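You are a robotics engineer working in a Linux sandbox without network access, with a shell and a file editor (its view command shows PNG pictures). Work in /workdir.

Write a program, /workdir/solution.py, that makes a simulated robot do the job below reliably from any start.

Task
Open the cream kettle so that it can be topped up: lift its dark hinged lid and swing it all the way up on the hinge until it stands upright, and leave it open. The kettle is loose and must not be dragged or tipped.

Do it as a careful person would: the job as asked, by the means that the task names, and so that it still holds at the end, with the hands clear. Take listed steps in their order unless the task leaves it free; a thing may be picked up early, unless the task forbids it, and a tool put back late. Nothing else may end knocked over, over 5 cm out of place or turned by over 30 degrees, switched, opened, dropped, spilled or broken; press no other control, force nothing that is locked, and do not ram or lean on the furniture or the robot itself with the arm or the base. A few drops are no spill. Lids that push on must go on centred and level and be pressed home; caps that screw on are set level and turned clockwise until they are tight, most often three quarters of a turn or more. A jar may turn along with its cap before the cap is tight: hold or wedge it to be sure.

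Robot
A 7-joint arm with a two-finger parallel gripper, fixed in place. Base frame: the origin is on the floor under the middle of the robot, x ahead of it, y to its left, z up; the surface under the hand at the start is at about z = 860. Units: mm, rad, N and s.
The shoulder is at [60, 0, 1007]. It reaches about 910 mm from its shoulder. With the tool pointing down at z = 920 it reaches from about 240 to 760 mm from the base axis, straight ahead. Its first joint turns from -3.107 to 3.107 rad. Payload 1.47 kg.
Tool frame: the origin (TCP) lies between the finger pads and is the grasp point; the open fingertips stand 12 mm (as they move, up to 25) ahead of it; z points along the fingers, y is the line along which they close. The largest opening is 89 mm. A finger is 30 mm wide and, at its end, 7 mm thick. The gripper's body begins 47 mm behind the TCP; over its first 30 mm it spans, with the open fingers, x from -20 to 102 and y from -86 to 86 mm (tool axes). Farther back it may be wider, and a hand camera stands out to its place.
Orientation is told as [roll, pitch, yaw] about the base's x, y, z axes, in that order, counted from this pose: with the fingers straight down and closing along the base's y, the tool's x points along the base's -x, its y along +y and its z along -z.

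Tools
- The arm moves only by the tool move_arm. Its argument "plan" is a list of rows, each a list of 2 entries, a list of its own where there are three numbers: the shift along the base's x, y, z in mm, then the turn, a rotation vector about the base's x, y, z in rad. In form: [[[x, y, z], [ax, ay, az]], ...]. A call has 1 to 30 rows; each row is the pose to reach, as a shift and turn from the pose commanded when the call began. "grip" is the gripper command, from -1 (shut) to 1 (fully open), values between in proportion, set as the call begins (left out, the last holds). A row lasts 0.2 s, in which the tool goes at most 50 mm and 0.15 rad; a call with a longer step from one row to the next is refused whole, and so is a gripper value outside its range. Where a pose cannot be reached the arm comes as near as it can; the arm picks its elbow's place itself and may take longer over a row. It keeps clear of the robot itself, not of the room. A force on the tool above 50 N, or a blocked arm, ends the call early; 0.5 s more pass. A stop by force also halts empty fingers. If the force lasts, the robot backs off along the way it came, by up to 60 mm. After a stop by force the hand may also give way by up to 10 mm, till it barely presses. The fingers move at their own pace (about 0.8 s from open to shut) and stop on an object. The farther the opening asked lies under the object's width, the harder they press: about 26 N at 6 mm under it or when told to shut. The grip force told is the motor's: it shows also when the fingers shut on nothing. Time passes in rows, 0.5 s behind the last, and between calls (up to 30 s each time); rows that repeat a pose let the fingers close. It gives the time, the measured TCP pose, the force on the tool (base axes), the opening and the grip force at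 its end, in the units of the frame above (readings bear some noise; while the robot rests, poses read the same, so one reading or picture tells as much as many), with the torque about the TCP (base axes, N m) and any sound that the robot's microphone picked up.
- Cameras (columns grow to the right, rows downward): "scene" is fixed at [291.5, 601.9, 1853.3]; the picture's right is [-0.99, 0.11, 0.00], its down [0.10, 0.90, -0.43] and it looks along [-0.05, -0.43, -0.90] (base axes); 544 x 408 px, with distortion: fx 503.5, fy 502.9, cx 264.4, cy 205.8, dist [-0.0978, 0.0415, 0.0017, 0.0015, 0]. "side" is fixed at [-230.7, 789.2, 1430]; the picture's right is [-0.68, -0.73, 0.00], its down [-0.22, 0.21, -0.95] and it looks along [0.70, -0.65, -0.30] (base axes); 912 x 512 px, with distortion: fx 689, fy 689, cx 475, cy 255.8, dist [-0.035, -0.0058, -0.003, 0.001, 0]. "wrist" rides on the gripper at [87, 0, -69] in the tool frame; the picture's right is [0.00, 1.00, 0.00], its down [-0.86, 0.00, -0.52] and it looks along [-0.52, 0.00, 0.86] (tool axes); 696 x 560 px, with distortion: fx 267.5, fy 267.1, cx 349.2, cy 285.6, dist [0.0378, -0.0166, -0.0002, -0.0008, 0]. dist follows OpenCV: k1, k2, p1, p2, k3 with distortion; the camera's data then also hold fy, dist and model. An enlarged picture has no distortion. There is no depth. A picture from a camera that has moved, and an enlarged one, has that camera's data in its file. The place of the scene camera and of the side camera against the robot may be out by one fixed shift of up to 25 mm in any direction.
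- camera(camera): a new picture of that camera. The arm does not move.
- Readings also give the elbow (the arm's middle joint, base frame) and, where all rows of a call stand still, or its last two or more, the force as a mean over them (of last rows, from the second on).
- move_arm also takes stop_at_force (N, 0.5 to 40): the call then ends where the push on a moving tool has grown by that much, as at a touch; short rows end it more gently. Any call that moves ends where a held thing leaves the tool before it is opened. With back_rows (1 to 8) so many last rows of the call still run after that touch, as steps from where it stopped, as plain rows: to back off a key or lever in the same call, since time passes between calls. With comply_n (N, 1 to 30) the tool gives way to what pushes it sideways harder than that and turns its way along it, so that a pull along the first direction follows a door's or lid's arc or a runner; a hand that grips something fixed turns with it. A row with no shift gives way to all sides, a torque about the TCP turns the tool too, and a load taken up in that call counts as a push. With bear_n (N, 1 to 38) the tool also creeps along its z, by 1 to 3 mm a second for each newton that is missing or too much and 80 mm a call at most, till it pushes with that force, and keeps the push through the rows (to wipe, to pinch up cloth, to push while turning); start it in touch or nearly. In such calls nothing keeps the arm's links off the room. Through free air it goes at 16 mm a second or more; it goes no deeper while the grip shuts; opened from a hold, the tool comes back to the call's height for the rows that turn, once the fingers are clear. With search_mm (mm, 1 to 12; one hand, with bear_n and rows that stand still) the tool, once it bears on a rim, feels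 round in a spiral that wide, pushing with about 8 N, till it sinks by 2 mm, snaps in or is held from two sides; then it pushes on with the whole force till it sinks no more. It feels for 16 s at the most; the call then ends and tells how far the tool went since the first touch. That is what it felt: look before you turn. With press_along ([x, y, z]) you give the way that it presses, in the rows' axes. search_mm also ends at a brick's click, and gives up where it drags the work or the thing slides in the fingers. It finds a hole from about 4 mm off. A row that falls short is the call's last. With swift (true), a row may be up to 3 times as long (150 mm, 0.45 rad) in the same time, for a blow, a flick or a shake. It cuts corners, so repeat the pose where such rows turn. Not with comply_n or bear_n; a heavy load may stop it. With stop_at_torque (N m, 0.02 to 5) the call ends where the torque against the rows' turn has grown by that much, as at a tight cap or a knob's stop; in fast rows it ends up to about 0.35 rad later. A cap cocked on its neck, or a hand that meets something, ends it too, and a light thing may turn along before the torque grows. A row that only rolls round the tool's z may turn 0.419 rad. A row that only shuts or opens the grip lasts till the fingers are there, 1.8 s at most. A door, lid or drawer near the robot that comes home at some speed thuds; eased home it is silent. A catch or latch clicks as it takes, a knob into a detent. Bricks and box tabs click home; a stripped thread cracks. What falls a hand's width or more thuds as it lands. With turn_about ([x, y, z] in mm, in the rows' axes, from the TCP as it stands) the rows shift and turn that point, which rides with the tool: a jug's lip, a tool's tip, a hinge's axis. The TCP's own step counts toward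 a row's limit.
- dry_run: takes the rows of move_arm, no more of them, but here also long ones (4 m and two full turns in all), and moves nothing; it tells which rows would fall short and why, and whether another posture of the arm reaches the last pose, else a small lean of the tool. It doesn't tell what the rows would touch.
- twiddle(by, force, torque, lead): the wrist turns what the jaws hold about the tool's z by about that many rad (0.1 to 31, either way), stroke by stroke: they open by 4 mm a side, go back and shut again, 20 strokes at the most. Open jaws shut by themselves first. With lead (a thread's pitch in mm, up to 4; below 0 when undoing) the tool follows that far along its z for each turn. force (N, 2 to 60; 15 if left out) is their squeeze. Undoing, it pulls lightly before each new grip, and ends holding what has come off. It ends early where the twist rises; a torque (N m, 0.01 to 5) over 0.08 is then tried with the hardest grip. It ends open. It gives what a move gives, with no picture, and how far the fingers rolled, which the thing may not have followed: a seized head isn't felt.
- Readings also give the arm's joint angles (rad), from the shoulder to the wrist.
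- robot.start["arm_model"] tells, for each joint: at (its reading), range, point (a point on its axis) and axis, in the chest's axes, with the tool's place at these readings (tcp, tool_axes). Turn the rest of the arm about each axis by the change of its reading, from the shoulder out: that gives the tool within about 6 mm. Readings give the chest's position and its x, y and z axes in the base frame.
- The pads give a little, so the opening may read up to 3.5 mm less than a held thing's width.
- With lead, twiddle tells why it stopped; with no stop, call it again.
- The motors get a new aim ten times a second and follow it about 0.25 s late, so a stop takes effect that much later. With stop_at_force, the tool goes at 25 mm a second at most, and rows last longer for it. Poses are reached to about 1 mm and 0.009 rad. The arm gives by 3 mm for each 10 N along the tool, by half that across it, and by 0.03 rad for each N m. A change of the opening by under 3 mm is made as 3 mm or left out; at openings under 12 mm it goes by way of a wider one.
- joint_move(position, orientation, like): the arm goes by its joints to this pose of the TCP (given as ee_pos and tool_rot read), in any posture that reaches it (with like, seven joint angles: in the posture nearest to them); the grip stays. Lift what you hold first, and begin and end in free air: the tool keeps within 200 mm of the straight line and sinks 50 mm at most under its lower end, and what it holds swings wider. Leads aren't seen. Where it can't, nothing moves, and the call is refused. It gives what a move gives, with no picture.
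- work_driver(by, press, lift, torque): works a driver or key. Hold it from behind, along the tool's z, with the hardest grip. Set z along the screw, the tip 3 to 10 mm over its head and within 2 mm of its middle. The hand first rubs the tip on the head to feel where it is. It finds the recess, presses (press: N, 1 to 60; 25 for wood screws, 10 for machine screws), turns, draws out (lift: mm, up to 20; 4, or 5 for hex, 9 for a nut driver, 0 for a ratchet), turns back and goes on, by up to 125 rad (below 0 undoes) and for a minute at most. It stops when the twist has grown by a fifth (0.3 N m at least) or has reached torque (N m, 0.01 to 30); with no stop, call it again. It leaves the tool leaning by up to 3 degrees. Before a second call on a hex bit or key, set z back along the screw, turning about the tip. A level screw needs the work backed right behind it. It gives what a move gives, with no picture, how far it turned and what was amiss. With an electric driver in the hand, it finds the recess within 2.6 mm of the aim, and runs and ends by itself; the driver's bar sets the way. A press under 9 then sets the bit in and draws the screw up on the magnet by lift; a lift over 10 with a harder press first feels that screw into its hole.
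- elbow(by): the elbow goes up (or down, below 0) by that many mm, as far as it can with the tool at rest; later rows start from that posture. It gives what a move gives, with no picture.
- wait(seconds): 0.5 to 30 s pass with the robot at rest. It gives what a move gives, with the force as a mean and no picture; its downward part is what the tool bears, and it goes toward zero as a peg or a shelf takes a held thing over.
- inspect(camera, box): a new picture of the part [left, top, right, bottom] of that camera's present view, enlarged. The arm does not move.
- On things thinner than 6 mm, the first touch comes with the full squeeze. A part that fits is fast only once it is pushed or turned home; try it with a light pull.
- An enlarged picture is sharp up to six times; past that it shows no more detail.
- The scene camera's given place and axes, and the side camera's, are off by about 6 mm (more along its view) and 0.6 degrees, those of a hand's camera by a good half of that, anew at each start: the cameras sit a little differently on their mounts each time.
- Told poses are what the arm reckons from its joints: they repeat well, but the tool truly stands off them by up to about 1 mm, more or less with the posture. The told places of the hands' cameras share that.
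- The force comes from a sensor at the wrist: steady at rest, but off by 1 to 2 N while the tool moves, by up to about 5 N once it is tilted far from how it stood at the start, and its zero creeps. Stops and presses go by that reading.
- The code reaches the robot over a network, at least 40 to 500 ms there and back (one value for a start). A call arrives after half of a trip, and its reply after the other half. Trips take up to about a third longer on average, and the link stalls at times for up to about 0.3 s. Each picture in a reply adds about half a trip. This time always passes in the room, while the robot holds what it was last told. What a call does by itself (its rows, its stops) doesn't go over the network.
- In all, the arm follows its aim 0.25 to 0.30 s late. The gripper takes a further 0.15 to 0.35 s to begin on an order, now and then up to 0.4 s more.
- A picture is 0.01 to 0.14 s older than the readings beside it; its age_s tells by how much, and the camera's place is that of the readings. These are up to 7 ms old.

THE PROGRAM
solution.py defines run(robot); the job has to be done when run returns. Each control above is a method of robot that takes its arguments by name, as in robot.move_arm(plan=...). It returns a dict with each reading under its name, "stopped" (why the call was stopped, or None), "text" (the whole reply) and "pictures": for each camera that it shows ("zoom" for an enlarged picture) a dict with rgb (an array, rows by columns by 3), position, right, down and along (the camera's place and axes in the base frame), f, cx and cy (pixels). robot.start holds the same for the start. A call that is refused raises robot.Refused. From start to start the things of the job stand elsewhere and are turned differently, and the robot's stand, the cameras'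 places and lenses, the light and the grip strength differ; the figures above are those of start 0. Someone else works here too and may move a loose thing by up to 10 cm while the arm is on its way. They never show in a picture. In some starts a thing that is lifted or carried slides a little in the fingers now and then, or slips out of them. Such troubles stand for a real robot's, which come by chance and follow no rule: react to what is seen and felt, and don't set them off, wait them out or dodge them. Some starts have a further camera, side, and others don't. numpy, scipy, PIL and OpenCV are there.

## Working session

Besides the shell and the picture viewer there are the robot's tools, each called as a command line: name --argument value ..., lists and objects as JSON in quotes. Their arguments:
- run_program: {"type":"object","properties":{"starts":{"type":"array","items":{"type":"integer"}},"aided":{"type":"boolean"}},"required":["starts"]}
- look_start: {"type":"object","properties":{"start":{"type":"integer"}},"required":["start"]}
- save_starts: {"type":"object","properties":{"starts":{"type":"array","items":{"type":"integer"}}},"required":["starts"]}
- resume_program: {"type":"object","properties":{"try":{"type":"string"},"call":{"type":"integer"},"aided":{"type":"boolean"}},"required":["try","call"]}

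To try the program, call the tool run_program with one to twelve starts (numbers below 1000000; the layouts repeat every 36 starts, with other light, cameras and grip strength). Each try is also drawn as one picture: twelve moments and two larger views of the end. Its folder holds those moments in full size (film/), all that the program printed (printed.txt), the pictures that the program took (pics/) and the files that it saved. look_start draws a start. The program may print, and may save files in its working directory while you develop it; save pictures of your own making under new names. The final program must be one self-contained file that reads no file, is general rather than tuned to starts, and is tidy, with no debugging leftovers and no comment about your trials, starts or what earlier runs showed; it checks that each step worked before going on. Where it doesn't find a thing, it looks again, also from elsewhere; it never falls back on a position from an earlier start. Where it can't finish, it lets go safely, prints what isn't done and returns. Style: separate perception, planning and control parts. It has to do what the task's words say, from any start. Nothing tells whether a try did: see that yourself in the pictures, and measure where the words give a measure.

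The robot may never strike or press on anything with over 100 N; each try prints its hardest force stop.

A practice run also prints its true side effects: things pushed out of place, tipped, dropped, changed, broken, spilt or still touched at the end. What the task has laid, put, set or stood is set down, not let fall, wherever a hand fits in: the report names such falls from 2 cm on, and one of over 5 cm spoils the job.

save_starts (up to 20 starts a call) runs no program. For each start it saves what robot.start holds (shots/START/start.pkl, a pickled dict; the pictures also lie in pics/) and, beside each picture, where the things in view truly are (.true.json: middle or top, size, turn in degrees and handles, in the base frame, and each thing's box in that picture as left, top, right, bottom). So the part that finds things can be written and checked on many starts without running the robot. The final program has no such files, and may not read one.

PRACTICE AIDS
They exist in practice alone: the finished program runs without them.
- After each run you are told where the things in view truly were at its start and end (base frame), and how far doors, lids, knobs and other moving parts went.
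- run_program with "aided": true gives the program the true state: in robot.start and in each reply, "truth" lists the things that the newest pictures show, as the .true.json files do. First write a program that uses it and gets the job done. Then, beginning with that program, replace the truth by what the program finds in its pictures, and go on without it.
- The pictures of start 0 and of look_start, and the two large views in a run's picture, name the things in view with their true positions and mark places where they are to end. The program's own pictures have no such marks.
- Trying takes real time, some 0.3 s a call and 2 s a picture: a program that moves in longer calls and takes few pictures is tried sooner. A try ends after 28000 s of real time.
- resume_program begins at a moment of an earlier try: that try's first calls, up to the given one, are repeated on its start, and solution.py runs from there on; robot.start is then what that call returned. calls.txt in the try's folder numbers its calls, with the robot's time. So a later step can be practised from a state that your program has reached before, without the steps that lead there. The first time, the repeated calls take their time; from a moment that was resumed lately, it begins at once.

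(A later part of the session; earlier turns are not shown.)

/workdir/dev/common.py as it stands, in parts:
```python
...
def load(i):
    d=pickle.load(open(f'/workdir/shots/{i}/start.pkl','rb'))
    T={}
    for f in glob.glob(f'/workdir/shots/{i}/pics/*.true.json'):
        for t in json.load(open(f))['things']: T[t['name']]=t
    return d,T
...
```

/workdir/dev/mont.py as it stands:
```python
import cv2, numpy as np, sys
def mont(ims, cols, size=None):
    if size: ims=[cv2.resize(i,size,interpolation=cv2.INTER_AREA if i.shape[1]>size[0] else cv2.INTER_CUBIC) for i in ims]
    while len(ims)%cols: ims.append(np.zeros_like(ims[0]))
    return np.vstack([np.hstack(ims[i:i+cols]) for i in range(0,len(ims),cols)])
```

```bash
cd /workdir/dev; cat > calib.py <<'E'
"""Offline: measure kettle shape + finger edges by bundle fit."""
import numpy as np, cv2, pickle, sys, json
from scipy.spatial import ConvexHull
from scipy.spatial.transform import Rotation as Rot
from scipy.optimize import least_squares
from mont import mont
def rv(v): return Rot.from_rotvec(v).as_matrix()
def revolve(profile,x=0,n=60):
    a=np.linspace(0,2*np.pi,n,endpoint=False)
    return np.vstack([np.column_stack([x+r*np.cos(a),r*np.sin(a),np.full(n,z)]) for r,z in profile])
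def handle_rings(path,ri,ry):
    path=np.array(path); t=np.gradient(path,axis=0)
    d=np.diff(path,axis=0); d/=np.linalg.norm(d,axis=1,keepdims=True)
    t=np.vstack([d[:1],d[1:]+d[:-1],d[-1:]]); t/=np.linalg.norm(t,axis=1,keepdims=True)
    a=np.linspace(0,2*np.pi,20,endpoint=False)
    return [np.column_stack([p[0]-ri*e[1]*np.cos(a),ry*np.sin(a),p[1]+ri*e[0]*np.cos(a)]) for p,e in zip(path,t)]
S0=dict(lr=56.5,lz0=197.5,lz1=201,chord=40,pinx=-58.5,pinz=199,pinr=3.2,piny=15,br0=77,br1=57.5,bm=68,fr=78,fz=14,kx=16,kr=11.7,kz=222,hri=12,hry=11,rimr=58.5,tip=82,tipz=195)
HP=[(-55,177),(-98,180),(-109,177.5),(-117,170),(-121,158),(-125,68),(-123,57),(-116,49),(-106,45),(-70,36)]
for i,(x,z) in enumerate(HP): S0[f'hx{i}']=x;S0[f'hz{i}']=z
def parts(S):
    P=[]
    lid=revolve([(S['lr'],S['lz0']),(S['lr'],S['lz1']),(S['lr']-3,S['lz1']+3),(35,208),(8,210)]); lid[:,0]=np.minimum(lid[:,0],S['chord']*np.hypot(lid[:,0],lid[:,1])/S['lr'])
    P.append(('lid',lid,'dark'))
    k,r=S['kz'],S['kr']
    P.append(('knob',revolve([(r-5,k-5),(r-1,k-3),(r,k),(r-1,k+3),(r-4,k+5)],S['kx'],24),'dark'))
    pin=revolve([(S['pinr'],-S['piny']),(S['pinr'],S['piny'])],S['pinx'],16)[:,[0,2,1]]+[0,0,S['pinz']]
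    P.append(('pin',pin,'dark'))
    P.append(('body',revolve([(S['br0'],S['fz']+6),(S['bm'],105),(S['br1'],193)]),'cream'))
    P.append(('foot',revolve([(S['fr'],0),(S['fr'],S['fz'])]),'none'))
    P.append(('rim',revolve([(S['rimr'],193),(S['rimr'],196.5)]),'rim'))
    sp=[(S['tip'],5),(S['tip']-5,13),(48,35),(38,44)]
    P.append(('spout',np.array([(x,s*y,z) for x,y in sp for s in(-1,1) for z in (S['tipz']-2,S['tipz']+1.5)]+[(60,0,150)]),'none'))
    R=handle_rings([(S[f'hx{i}'],S[f'hz{i}']) for i in range(len(HP))],S['hri'],S['hry'])
    for a,b in zip(R,R[1:]): P.append(('handle',np.vstack([a,b]),'dark'))
    return P
def entry(planes,eye,pts):
    den=(pts-eye)@planes[:,:3].T; num=-(planes[:,:3]@eye+planes[:,3])
    with np.errstate(divide='ignore',invalid='ignore'): t=num/den
    a=np.where(den<0,t,0).max(1); b=np.where(den>0,t,np.inf).min(1)
    return np.where(a<b,a,np.inf)
def outline(P,planes,eye,step=3):
    off=np.cumsum([0]+[len(p[1]) for p in P]); V=np.vstack([p[1] for p in P])
    I=[];J=[];F=[];K=[]
    for k,(nm,v,sh) in enumerate(P):
        if sh not in('dark','cream'): continue
        w=v.mean(0)-eye; B=np.linalg.svd(w[None])[2]; q=(v-eye)@B.T; q=q[:,1:]/q[:,:1]
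        h=ConvexHull(q).vertices; h2=np.roll(h,-1)
        L=np.linalg.norm(q[h2]-q[h],axis=1)*np.linalg.norm(w); c=np.r_[0,np.cumsum(L)]
        s=np.arange(step/2,c[-1],step*(2 if sh=='cream' else 1)); i=np.searchsorted(c,s)-1
        I+=list(off[k]+h[i]);J+=list(off[k]+h2[i]);F+=list((s-c[i])/L[i]);K+=[k]*len(s)
    I,J,F,K=map(np.array,(I,J,F,K))
    X=V[I]+(V[J]-V[I])*F[:,None]
    N=np.cross(V[J]-V[I],X-eye);N/=np.linalg.norm(N,axis=1,keepdims=True)
    C=np.array([p[1].mean(0) for p in P])[K]; N*=np.sign(((X-C)*N).sum(1))[:,None]
    ok=np.ones(len(X),bool); sh=np.array([p[2] for p in P]+['free'])
    for o in (0.3,3):
        T=np.array([entry(pl,eye,X+o*N) for pl in planes]+[np.full(len(X),1e9)]); bg=sh[T.argmin(0)]
        ok&=(T.min(0)>0.97)&(bg!='dark')&(bg!='none')&~((sh[K]=='cream')&(bg!='free'))
        if o==0.3: bg0=bg
    return I[ok],J[ok],F[ok],K[ok],N[ok],bg0[ok],bg[ok]
CAMP=np.array([86.7,0,-69.3]); an=np.arcsin(0.517)
CAMR=np.array([[0,1,0],[-np.cos(an),0,-np.sin(an)],[-np.sin(an),0,np.cos(an)]])
class View:
    def __init__(s,r,mode):
        c=r['pictures']['wrist']; s.c=c; s.img=cv2.GaussianBlur(c['rgb'].astype(np.float32),(0,0),0.6)
        if mode=='cam':
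            s.R=Rot.from_matrix([c['right'],c['down'],c['along']]).as_matrix(); s.eye=np.array(c['position'])
        else:
            R=Rot.from_euler('xyz',r['tool_rot']).as_matrix()@np.diag([-1,1,-1]); s.R=CAMR@R.T; s.eye=r['ee_pos']+R@CAMP
    def cam(s,X): return (X-s.eye)@s.R.T
    def pix(s,Q,m):
        Q=(Q-m[:3])@rv(m[3:]/1000); c=s.c
        x,y=Q[:,0]/Q[:,2],Q[:,1]/Q[:,2]; r2=np.minimum(x*x+y*y,3); k1,k2,p1,p2,_=c['dist']; g=1+k1*r2+k2*r2*r2
        return np.column_stack([c['cx']+c['f']*(x*g+2*p1*x*y+p2*(r2+2*x*x)),c['cy']+c['fy']*(y*g+p1*(r2+2*y*y)+2*p2*x*y)])
def edges(v,p,n,W,rng):
    s=np.arange(-rng-1,rng+1.01,0.25); t=np.column_stack([-n[:,1],n[:,0]])
    prof=0
    for o in(-1.5,0,1.5):
        m=(p[:,None]+o*t[:,None]+s[None,:,None]*n[:,None]).astype(np.float32)
        prof=prof+(cv2.remap(v.img,m,None,cv2.INTER_CUBIC,borderMode=cv2.BORDER_REPLICATE)*W[:,None]).sum(2)/3
    g=prof[:,8:]-prof[:,:-8]; s=s[4:-4]; i=g.argmax(1); a=np.arange(len(p)); ok=(i>0)&(i<len(s)-1)&(g[a,i]>18); i=np.clip(i,1,len(s)-2)
    d=0.5*(g[a,i-1]-g[a,i+1])/np.minimum(g[a,i-1]-2*g[a,i]+g[a,i+1],-1e-6)
    return p+n*(s[i]+0.25*np.clip(d,-1,1))[:,None],ok
WD={'dark':[1,0,-.5],'cream':[.6,0,-1]}
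F0=dict(yo=51.4,zt=12,zp=11.5,xl=-14.5,yi=44.4,xb=20,yc=0)
def finger(F):
    X=[];T=[];N=[]
    for s in(-1,1):
        for a,b,o,n in [((15,F['yo'],-1),(15,F['yo'],10),(0,1,0),6),((15,48,F['zt']),(15,50.3,F['zt']),(0,0,1),3),((12,F['yi'],F['zp']),(-11,F['yi'],F['zp']),(0,-1,0),10),((F['xl'],F['yi'],8),(F['xl'],F['yi'],-24),(0,-1,0),16)]:
            m=np.array([1,s,1]); X+=list(np.linspace(a,b,n)*m+[0,F['yc'],0]); T+=[np.subtract(b,a)*m/np.linalg.norm(np.subtract(b,a))]*n; N+=[np.array(o)*m]*n
    return (np.array(X)-CAMP)@CAMR.T,np.array(T)@CAMR.T,np.array(N)@CAMR.T
def normals(v,Q,T,N,m):
    p=v.pix(Q,m);t=v.pix(Q+.1*T,m)-p;t/=np.linalg.norm(t,axis=1,keepdims=True);n=np.column_stack([-t[:,1],t[:,0]])
    return p,n*np.sign(((v.pix(Q+.1*N,m)-p)*n).sum(1))[:,None]
MASK=np.zeros((560,696),np.uint8)
for s in(-1,1): cv2.fillPoly(MASK,[np.array([(349+s*x,y) for x,y in[(100,322),(140,322),(200,425),(349,480),(349,560),(0,560),(0,470),(105,470),(80,385)]])],1)
if __name__=='__main__':
    mode=sys.argv[1]
    runs=[]
    for s in(2,14,6,20):
        L=pickle.load(open(f'../runs/007_start{s}/log.pkl','rb'));T={t['name']:t for t in L[0]['truth']}
        k=np.array(T['kettle lid']['handles'][0]);h=np.array(T['kettle']['handles'][0]);u=k-h
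        o=T['kettle lid']['centre']
        runs.append(dict(views=[View(r,mode) for r in L[2:]],pose0=np.array([o[0],o[1],860,np.degrees(np.arctan2(u[1],u[0]))])))
    keys=list(S0);fk=list(F0);nS=len(keys)+len(fk)
    x0=np.r_[[S0[k] for k in keys],[F0[k] for k in fk],np.concatenate([np.r_[r['pose0'],np.zeros(6)] for r in runs])].astype(float)
    sig=np.r_[np.full(len(keys),2.),[1,1,1,1,.3,1,1],np.tile([1,1,.1,1,3,3,3,6,6,6],len(runs))]
    x=x0.copy()
    for it,rng in enumerate([10,6,3,2,2]):
        S=dict(zip(keys,x));P=parts(S);V=np.vstack([p[1] for p in P]);planes=[ConvexHull(p[1]).equations for p in P]
        FQ,FT,FN=finger(dict(zip(fk,x[len(keys):])))
        obs=[]
        for j,r in enumerate(runs):
            y=x[nS+10*j:nS+10*j+10];Rk=rv([0,0,np.radians(y[3])]);m=y[4:]
            for v in r['views']:
                I,J,F,K,N,bg0,bg=outline(P,planes,(v.eye+m[:3]@v.R-y[:3])@Rk)
                X=V[I]+(V[J]-V[I])*F[:,None];T=V[J]-V[I];T/=np.linalg.norm(T,axis=1,keepdims=True)
                p,n=normals(v,v.cam(X@Rk.T+y[:3]),T@Rk.T@v.R.T,N@Rk.T@v.R.T,m)
                e,ok=edges(v,p,n,np.array([WD[P[k][2]] for k in K]),rng)
                ins=(p[:,0]>5)&(p[:,0]<690)&(p[:,1]>5)&(p[:,1]<554);pi=np.clip(p.astype(int),0,[695,559]);ok&=ins&(MASK[pi[:,1],pi[:,0]]==0)
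                fp,fn=normals(v,FQ,FT,FN,m);fe,fok=edges(v,fp,fn,np.tile(WD['dark'],(len(fp),1)),max(rng,5))
                if it<2: fok[:]=False
                obs.append(dict(j=j,v=v,I=I[ok],J=J[ok],F=F[ok],K=K[ok],e=e[ok],n=n[ok],bg0=bg0[ok],bg=bg[ok],fok=fok,fe=fe[fok],fn=fn[fok],p=p,ok=ok,fp=fp))
        def res(x,split=False):
            V=np.vstack([p[1] for p in parts(dict(zip(keys,x)))]);FQ=finger(dict(zip(fk,x[len(keys):])))[0];out=[];fo=[]
            for o in obs:
                y=x[nS+10*o['j']:][:10];v=o['v'];X=V[o['I']]+(V[o['J']]-V[o['I']])*o['F'][:,None]
                out.append(((v.pix(v.cam(X@rv([0,0,np.radians(y[3])]).T+y[:3]),y[4:])-o['e'])*o['n']).sum(1))
                fo.append(((v.pix(FQ[o['fok']],y[4:])-o['fe'])*o['fn']).sum(1))
            if split: return out,fo
            return np.concatenate(out+[f*0.5 for f in fo])
        for _ in range(3):
            r=res(x);Jm=np.column_stack([(res(x+1e-3*e)-r)/1e-3 for e in np.eye(len(x))]);w=1/(1+(r/(rng/5))**2)
            x=x-np.linalg.solve(Jm.T@(w[:,None]*Jm)+np.diag(4/sig**2),Jm.T@(w*r)+4*(x-x0)/sig**2)
        print(it,len(r),np.median(np.abs(res(x))),res(x).std())
    print({k:round(float(v),1) for k,v in zip(keys+fk,x)})
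    for j,r in enumerate(runs): y=x[nS+10*j:][:10];print(np.round(y[:4]-r['pose0'],2),np.round(y[4:],1))
    out,fo=res(x,True);R=np.concatenate(out);K=np.array([P[k][0] for o in obs for k in o['K']]);B=np.array([a+'/'+b for o in obs for a,b in zip(o['bg0'],o['bg'])])
    for k in set(K):
        for b in set(B):
            m=(K==k)&(B==b)
            if m.sum()>10: print(k,b,m.sum(),'%.2f %.2f %.2f'%(np.median(R[m]),np.median(np.abs(R[m])),R[m].std()))
    for j in range(len(runs)):
        A=np.full((13,len(FQ)),np.nan)
        for i,(o,f) in enumerate([(o,f) for o,f in zip(obs,fo) if o['j']==j]): A[i,o['fok']]=f
        print(np.round(np.nanmedian(A,0)[::3],1))
    ims=[]
    for o in obs[13:26:2][:6]:
        im=cv2.resize(o['v'].c['rgb'][:,:,::-1],None,fx=2,fy=2,interpolation=cv2.INTER_CUBIC)
        for p,k in zip(np.vstack([o['p'],o['fp']]),np.r_[o['ok'],o['fok']]): cv2.circle(im,tuple(np.round((p*2+.5)*8).astype(int)),10,(0,255,0) if k else (255,0,255),-1,cv2.LINE_AA,3)
        ims.append(im[100:900,380:1020])
    cv2.imwrite('m0.png',mont(ims,3))
E
python3 calib.py ee 2>&1 | head -10; time python3 calib.py cam
```

```text
0 8336 0.36453372241362286 1.441209457243187
1 9689 0.28531917910553345 0.8929017142991285
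2 12214 0.18913900919261636 0.5404335340533603
3 11962 0.1832312399573205 0.4372071492215954
4 11970 0.18206656081132913 0.4345026884263332
{'lr': 58.8, 'lz0': 195.7, 'lz1': 199.8, 'chord': 42.8, 'pinx': -61.3, 'pinz': 198.7, 'pinr': 3.5, 'piny': 13.8, 'br0': 78.4, 'br1': 60.2, 'bm': 69.7, 'fr': 78.0, 'fz': 16.3, 'kx': 15.9, 'kr': 11.3, 'kz': 221.7, 'hri': 10.7, 'hry': 11.4, 'rimr': 58.5, 'tip': 82.0, 'tipz': 195.0, 'hx0': -55.1, 'hz0': 176.4, 'hx1': -98.2, 'hz1': 181.0, 'hx2': -109.7, 'hz2': 176.1, 'hx3': -116.8, 'hz3': 168.9, 'hx4': -121.6, 'hz4': 157.7, 'hx5': -126.0, 'hz5': 68.8, 'hx6': -121.5, 'hz6': 57.8, 'hx7': -115.9, 'hz7': 50.2, 'hx8': -105.9, 'hz8': 45.2, 'hx9': -70.2, 'hz9': 35.2, 'yo': 52.0, 'zt': 11.0, 'zp': 11.1, 'xl': -14.5, 'yi': 44.5, 'xb': 20.0, 'yc': 0.1}
[-2.87  0.54 -0.01 -0.08] [-2.   0.3  0.9 -3.  -2.6 -0.2]
[-2.   -2.75  0.    0.15] [ 1.6 -0.6  0.1 -0.4  1.4  3.9]
[ 1.1   3.25 -0.01  0.12] [-3.2 -0.9 -1.2 -4.1  0.3  2. ]
[ 4.08 -1.13  0.01 -0.06] [ 2.8 -1.6 -5.2 -0.8 -1.8 -2.8]
0 8333 0.3397243497622544 1.4633644958654797
1 9665 0.26876539296277263 0.8830082990416389
2 12167 0.1810133242629315 0.5274804816631066
3 11954 0.17534698806219956 0.4231594370266749
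4 11969 0.17689646219739696 0.42623269560226773
{'lr': 58.7, 'lz0': 195.7, 'lz1': 199.7, 'chord': 42.8, 'pinx': -61.3, 'pinz': 198.6, 'pinr': 3.4, 'piny': 13.8, 'br0': 78.3, 'br1': 60.1, 'bm': 69.6, 'fr': 78.0, 'fz': 16.6, 'kx': 15.8, 'kr': 11.7, 'kz': 221.7, 'hri': 10.7, 'hry': 11.4, 'rimr': 58.5, 'tip': 82.0, 'tipz': 195.0, 'hx0': -55.1, 'hz0': 176.5, 'hx1': -98.3, 'hz1': 181.0, 'hx2': -109.7, 'hz2': 175.8, 'hx3': -117.0, 'hz3': 168.4, 'hx4': -121.5, 'hz4': 157.9, 'hx5': -125.8, 'hz5': 68.7, 'hx6': -121.5, 'hz6': 57.8, 'hx7': -115.9, 'hz7': 50.2, 'hx8': -106.1, 'hz8': 45.4, 'hx9': -70.1, 'hz9': 35.5, 'yo': 52.0, 'zt': 11.3, 'zp': 11.3, 'xl': -14.5, 'yi': 44.4, 'xb': 20.0, 'yc': 0.1}
[-2.65  0.08  0.01 -0.01] [-1.9  0.2  1.2 -3.3 -3.  -0.4]
[-2.83 -3.39 -0.03 -0.07] [ 1.9 -0.7  0.3 -1.1  0.4  5.6]
[ 0.31  3.4  -0.01  0.18] [-3.3 -1.  -0.9 -3.9  0.6  0.8]
[ 3.39 -0.26  0.03  0.03] [ 2.7 -1.7 -4.8 -0.6 -1.3 -4. ]
handle cream/cream 159 -0.29 0.32 0.38
handle free/free 3197 0.07 0.28 0.45
body free/free 1613 -0.02 0.29 0.61
pin cream/cream 61 -0.07 0.16 0.29
pin free/free 237 0.01 0.19 0.34
lid cream/free 359 -0.11 0.20 0.32
lid rim/cream 381 -0.15 0.34 0.47
lid rim/free 35 -0.18 0.27 0.54
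lid rim/rim 73 -0.14 0.53 0.90
lid cream/cream 712 -0.12 0.34 0.53
lid free/free 2362 0.04 0.18 0.31
[-0.2 -0.   0.1  0.2  0.1  0.   0.2  0.   0.1 -0.  -0.   0.1 -0.2 -0.2
  0.3  0.1  0.1  0.2  0.1  0.   0.  -0.  -0.   0.3]
[-0.  -0.2  0.   0.  -0.1  0.   0.1 -0.  -0.   0.  -0.1 -0.1  0.1  0.1
  0.2  0.1  0.2  0.1  0.  -0.1 -0.1 -0.  -0.1  0.2]
[ 0.1  0.1  0.   0.2 -0.   0.1  0.1  0.2  0.2  0.2  0.1  0.1 -0.2  0.2
 -0.   0.  -0.   0.1  0.1  0.2  0.4  0.  -0.   0.5]
[-0.2 -0.2 -0.1 -0.1 -0.1 -0.2 -0.1 -0.2 -0.2 -0.2 -0.1 -0.1  0.1  0.1
 -0.3 -0.2 -0.1 -0.1  0.  -0.1 -0.  -0.1 -0.1  0.2]
real	0m10.201s
user	0m15.048s
sys	0m0.112s
```

View /workdir/dev/m0.png

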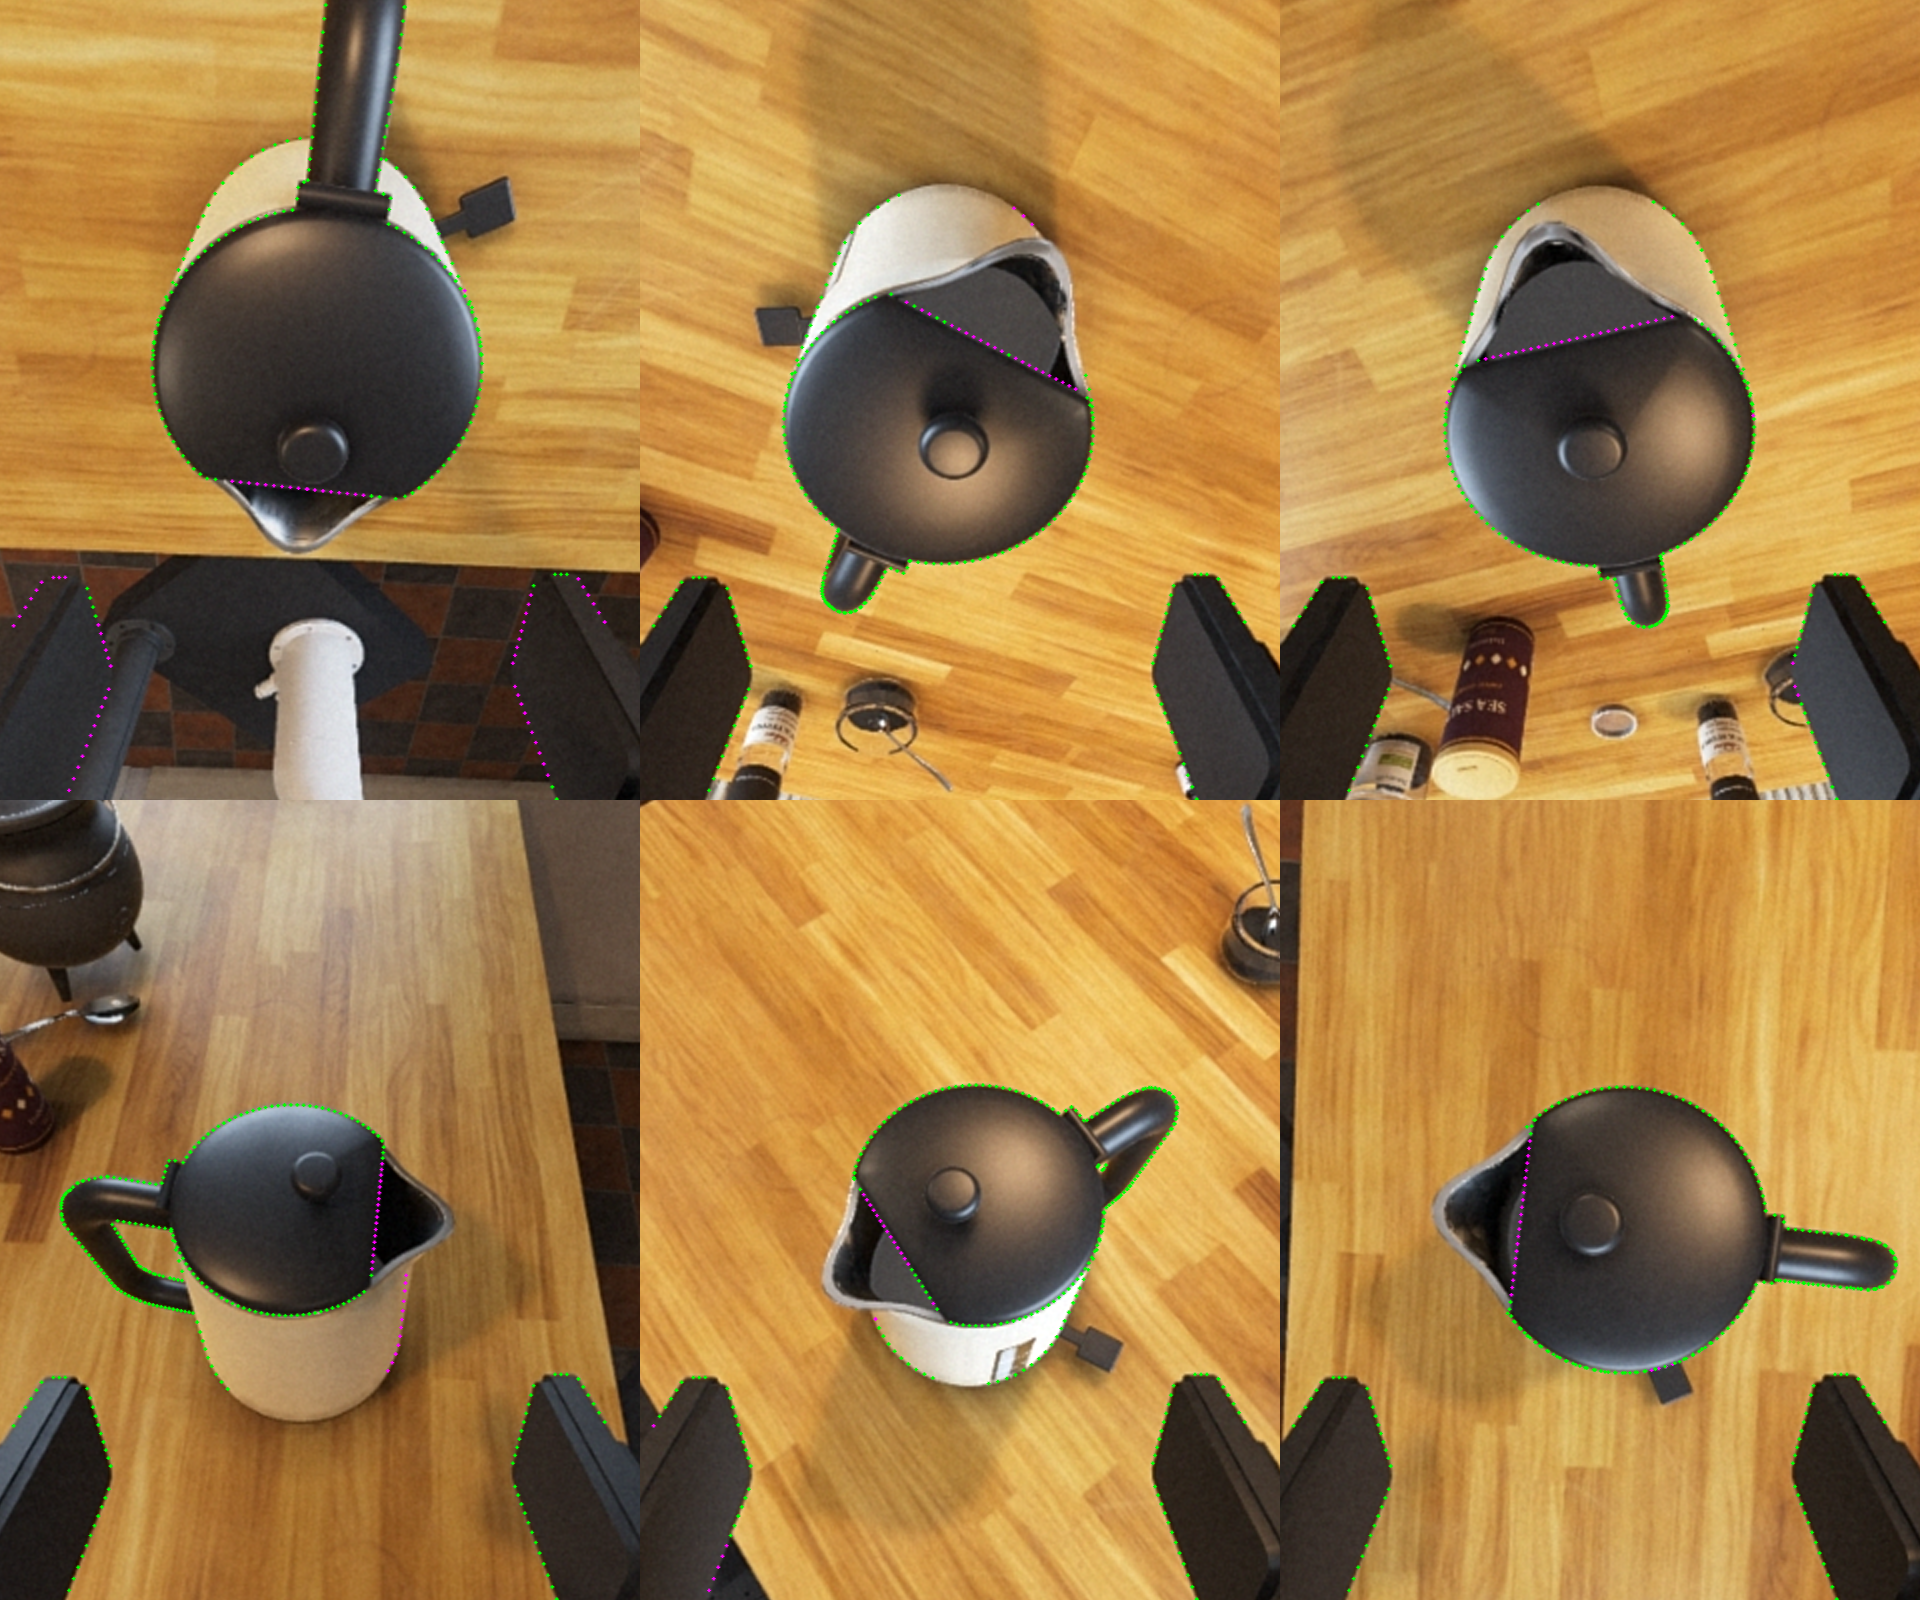

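```bash
cd /workdir; cat > solution.py <<'E'
import numpy as np, pickle
from scipy.spatial.transform import Rotation as Rot
R0=np.diag([-1.,1,-1])
def rpy(R): return Rot.from_matrix(R@R0.T).as_euler('xyz').tolist()
def rv(v): return Rot.from_rotvec(v).as_matrix()
def run(robot):
    T={t['name']:t for t in robot.start['truth']}
    k=np.array(T['kettle lid']['handles'][0]);p=np.array(T['kettle lid']['pivot']);a=np.array(T['kettle lid']['axis']);a/=np.linalg.norm(a)
    u=np.cross([0,0,1],a); st={}
    def show(tag,r):
        f=np.array(r['force']);m=np.array(r['moment'])
        tr={t['name']:t for t in r.get('truth',[])}
        print(tag,r['stopped'],'F uaz',np.round([f@u,f@a,f[2]],1),'Ma %.2f'%(m@a),r['grip_width'],r['finger_force'],tr.get('kettle lid',{}).get('now'),tr.get('kettle lid',{}).get('pivot'),tr.get('kettle',{}).get('tilt'))
    def go(poses,tag=None,**kw):
        plan=[[(P-st['p']).tolist(),Rot.from_matrix(R@st['R'].T).as_rotvec().tolist()] for P,R in poses]
        r=robot.move_arm(plan=plan,**kw); st['p'],st['R']=poses[-1]
        if tag: show(tag,r)
        return r
    def jm(P,R):
        st['p'],st['R']=P,R; return robot.joint_move(position=P.tolist(),orientation=rpy(R))
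    z=np.array([0,0,-1.]); R=np.column_stack([u,np.cross(z,u),z])
    first=True
    for du,da,h in [(0,0,5),(0,24,-12),(0,48,-12),(-35,0,-12),(-65,0,-12),(35,0,-12),(52,0,-15),(-105,0,-22)]:
        P=k+du*u+da*a+[0,0,25+h+7]
        jm(k+du*u+da*a+[0,0,55],R); go([(st['p'],R)],grip=-1)
        go([(P,R)]*2)
        r=go([(P-[0,0,i*0.8],R) for i in range(1,31)],stop_at_force=2.5)
        print(du,da,'tip z %.1f'%(r['ee_pos'][2]-25-860),r['stopped'],r['force'])
        if first: print(r['text']); print(robot.dry_run(plan=[[[0,0,40],[0,0,0]],[[0,0,400],[0,0,0]]])); print(robot.dry_run(plan=[[[0,0,40],[0,0,0]]]))
        first=False
        r2=robot.move_arm(plan=[[[0,0,25],[0,0,0]],[[0,0,50],[0,0,0]],[[0,0,50],[0,0,0]]]); print(np.round(np.subtract(r2['ee_pos'],r['ee_pos']),1))
    def pose(d,t):
        Q=rv(a*np.radians(d)); Rg=rv(a*np.radians(t))@R
        return p+Q@(k-Rg@[-8,0,18.5]-p),Q@Rg
    P,Rg=pose(0,45)
    jm(P-Rg[:,2]*50+[0,0,30],Rg);go([(st['p'],Rg)],grip=1)
    go([(P-Rg[:,2]*s,Rg) for s in(50,30,15,5,0,0)],'down')
    go([(P,Rg)]*2,'close',grip=-0.55)
    last=0
    for d in [5,20,40,60,70,78,81,83,85]:
        go([pose(x,45-x*50/82) for x in list(np.linspace(last,d,7)[1:])+[d,d]],f'arc{d}'); last=d
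    go([(st['p'],st['R'])]*2,'open',grip=1)
E
```

```text
(no output)
```

run_program --starts '[6]' --aided true

```text
start 6: the program ran to its end; ended at 105 s after 56 calls; force stops 0; side effects: none; picture: runs/008_start6/film.png
truly, at the start (base frame, mm): kettle lid middle [417.0, 386.0, 1059.0], turned to -0.0 degrees (shut 0.0, open 82.0); kettle middle [400.0, 364.0, 958.0], turned -126.0 degrees
truly, at the end (base frame, mm): kettle lid middle [388.0, 345.0, 1116.0], turned to 81.9 degrees (shut 0.0, open 82.0); kettle middle [400.0, 363.0, 958.0], turned -126.0 degrees; kettle switch middle [307.0, 400.0, 882.0], turned to 0.0 degrees (shut 0.0, open 14.0)
truly, parts that move: kettle lid turns from 0 (shut) to 82 (open) degrees: -0 at the start, -0 to 82 on the way, 81.9 at the end; kettle switch turns from 0 (shut) to 14 (open) degrees: -0 at the start, -0 to -0 on the way, 0 at the end
[71.0, 69.0, 7.0], 'yaw': -57.0, 'tilt': 0, 'foot_top_z': [992.0, 999.0]}], 'pictures': {}}
[-0.7  0.3 49.8]
0 24 tip z 205.6 stopped in row 18: the force on the tool changed by as much as was asked; the commanded pose now lies on the row's line, as far along as the tool got [0.5, 0.1, 0.3]
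[-0.7  0.1 49.8]
0 48 tip z 203.5 stopped in row 21: the force on the tool changed by as much as was asked; the commanded pose now lies on the row's line, as far along as the tool got [0.1, 0.9, 1.0]
[-0.1 -0.2 49.4]
-35 0 tip z 206.5 stopped in row 16: the force on the tool changed by as much as was asked; the commanded pose now lies on the row's line, as far along as the tool got [0.4, -0.2, 0.8]
[ 0.2 -0.3 49.3]
-65 0 tip z 203.3 stopped in row 20: the force on the tool changed by as much as was asked; the commanded pose now lies on the row's line, as far along as the tool got [0.0, 0.1, 0.8]
[-0.4 -0.2 49.9]
35 0 tip z 202.3 stopped in row 22: the force on the tool changed by as much as was asked; the commanded pose now lies on the row's line, as far along as the tool got [-0.2, 0.5, 0.7]
[ 0.1 -0.8 50.4]
52 0 tip z 195.7 stopped in row 27: the force on the tool changed by as much as was asked; the commanded pose now lies on the row's line, as far along as the tool got [0.2, 0.2, 0.4]
[ 0.1 -0.3 49.8]
-105 0 tip z 191.1 stopped in row 23: the force on the tool changed by as much as was asked; the commanded pose now lies on the row's line, as far along as the tool got [-0.2, 0.1, 0.3]
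[ 0.3 -0.1 49.8]
down None F uaz [ 1.1 -0.4  0. ] Ma -0.10 88.8 0.0 -0.0 [382.0, 339.0, 1059.0] 0
close None F uaz [ 0.7 -2.4  0.3] Ma -0.08 24.0 18.1 -0.0 [382.0, 339.0, 1059.0] 0
arc5 None F uaz [-0.4 -3.3 -1.7] Ma -0.03 24.0 18.2 4.4 [382.0, 340.0, 1059.0] 0
arc20 None F uaz [ 1.6 -3.  -1. ] Ma 0.05 24.0 17.5 20.1 [382.0, 340.0, 1059.0] 0
arc40 None F uaz [ 2.2 -2.4  0.1] Ma 0.02 24.0 18.7 40.3 [382.0, 340.0, 1059.0] 0
arc60 None F uaz [ 1.6 -2.6  2.7] Ma -0.09 24.0 18.0 60.3 [382.0, 339.0, 1059.0] 0
arc70 None F uaz [ 1.6 -2.   2.1] Ma 0.06 24.0 18.4 70.3 [382.0, 339.0, 1059.0] 0
arc78 None F uaz [ 1.3 -2.9  2.7] Ma -0.02 24.0 18.5 78.0 [382.0, 339.0, 1059.0] 0
arc81 None F uaz [ 1.  -1.2  2.9] Ma 0.02 24.0 17.8 81.2 [382.0, 339.0, 1059.0] 0
arc83 None F uaz [ 4.4 -0.5  3. ] Ma 0.08 24.0 18.5 82.0 [382.0, 339.0, 1059.0] 0
arc85 None F uaz [ 4.  -1.1  3.1] Ma 0.05 24.0 18.0 82.0 [381.0, 337.0, 1059.0] 1
open None F uaz [ 1.1 -0.4  0. ] Ma -0.03 88.8 0.0 81.9 [382.0, 339.0, 1059.0] 0
```

```bash
cd /workdir; head -20 runs/008_start6/printed.txt | sed "s/'truth.*//" | cut -c1-900
```

```text
0 0 tip z 225.7 stopped in row 14: the force on the tool changed by as much as was asked; the commanded pose now lies on the row's line, as far along as the tool got [-0.1, -0.2, 0.2]
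time: 9.7
ee_pos: [426.2, 398.8, 1110.7]
tool_rot: [-0.002, 0.0, -2.205]
force: [-0.1, -0.2, 0.2]
moment: [0.01, 0.01, -0.01]
grip_width: 0.0
finger_force: 21.6
joint angles: [1.061, 0.258, -0.29, 1.314, 0.075, 1.578, -0.157]
elbow: [132.9, 100.9, 1277.1]
joints allow a turn about the tool's z of: [3.316, -2.967]
chest position: [-0.1, 0.3, 1007.1]
chest axes: [[1.0, 0.0, 0.0], [0.0, 1.0, 0.0], [0.0, 0.0, 1.0]]
stopped in row 14: the force on the tool changed by as much as was asked; the commanded pose now lies on the row's line, as far along as the tool got
{'stopped': None, 'text': 'would fall short: row 2 (row 2: the arm is stretched; short by 298.0 mm and 0.0 rad; no clear posture reaches the last pose from here)', 'would fall short': 'row 2 (row 2: the arm is stretched; short by 298.0 mm and 0.0 rad; no clear posture reaches the last pose from here)', 
{'stopped': None, 'text': 'every row is in reach', 'every row is in reach': '', 
[-0.7  0.3 49.8]
0 24 tip z 205.6 stopped in row 18: the force on the tool changed by as much as was asked; the commanded pose now lies on the row's line, as far along as the tool got [0.5, 0.1, 0.3]
[-0.7  0.1 49.8]
0 48 tip z 203.5 stopped in row 21: the force on the tool changed by as much as was asked; the commanded pose now lies on the row's line, as far along as the tool got [0.1, 0.9, 1.0]
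```

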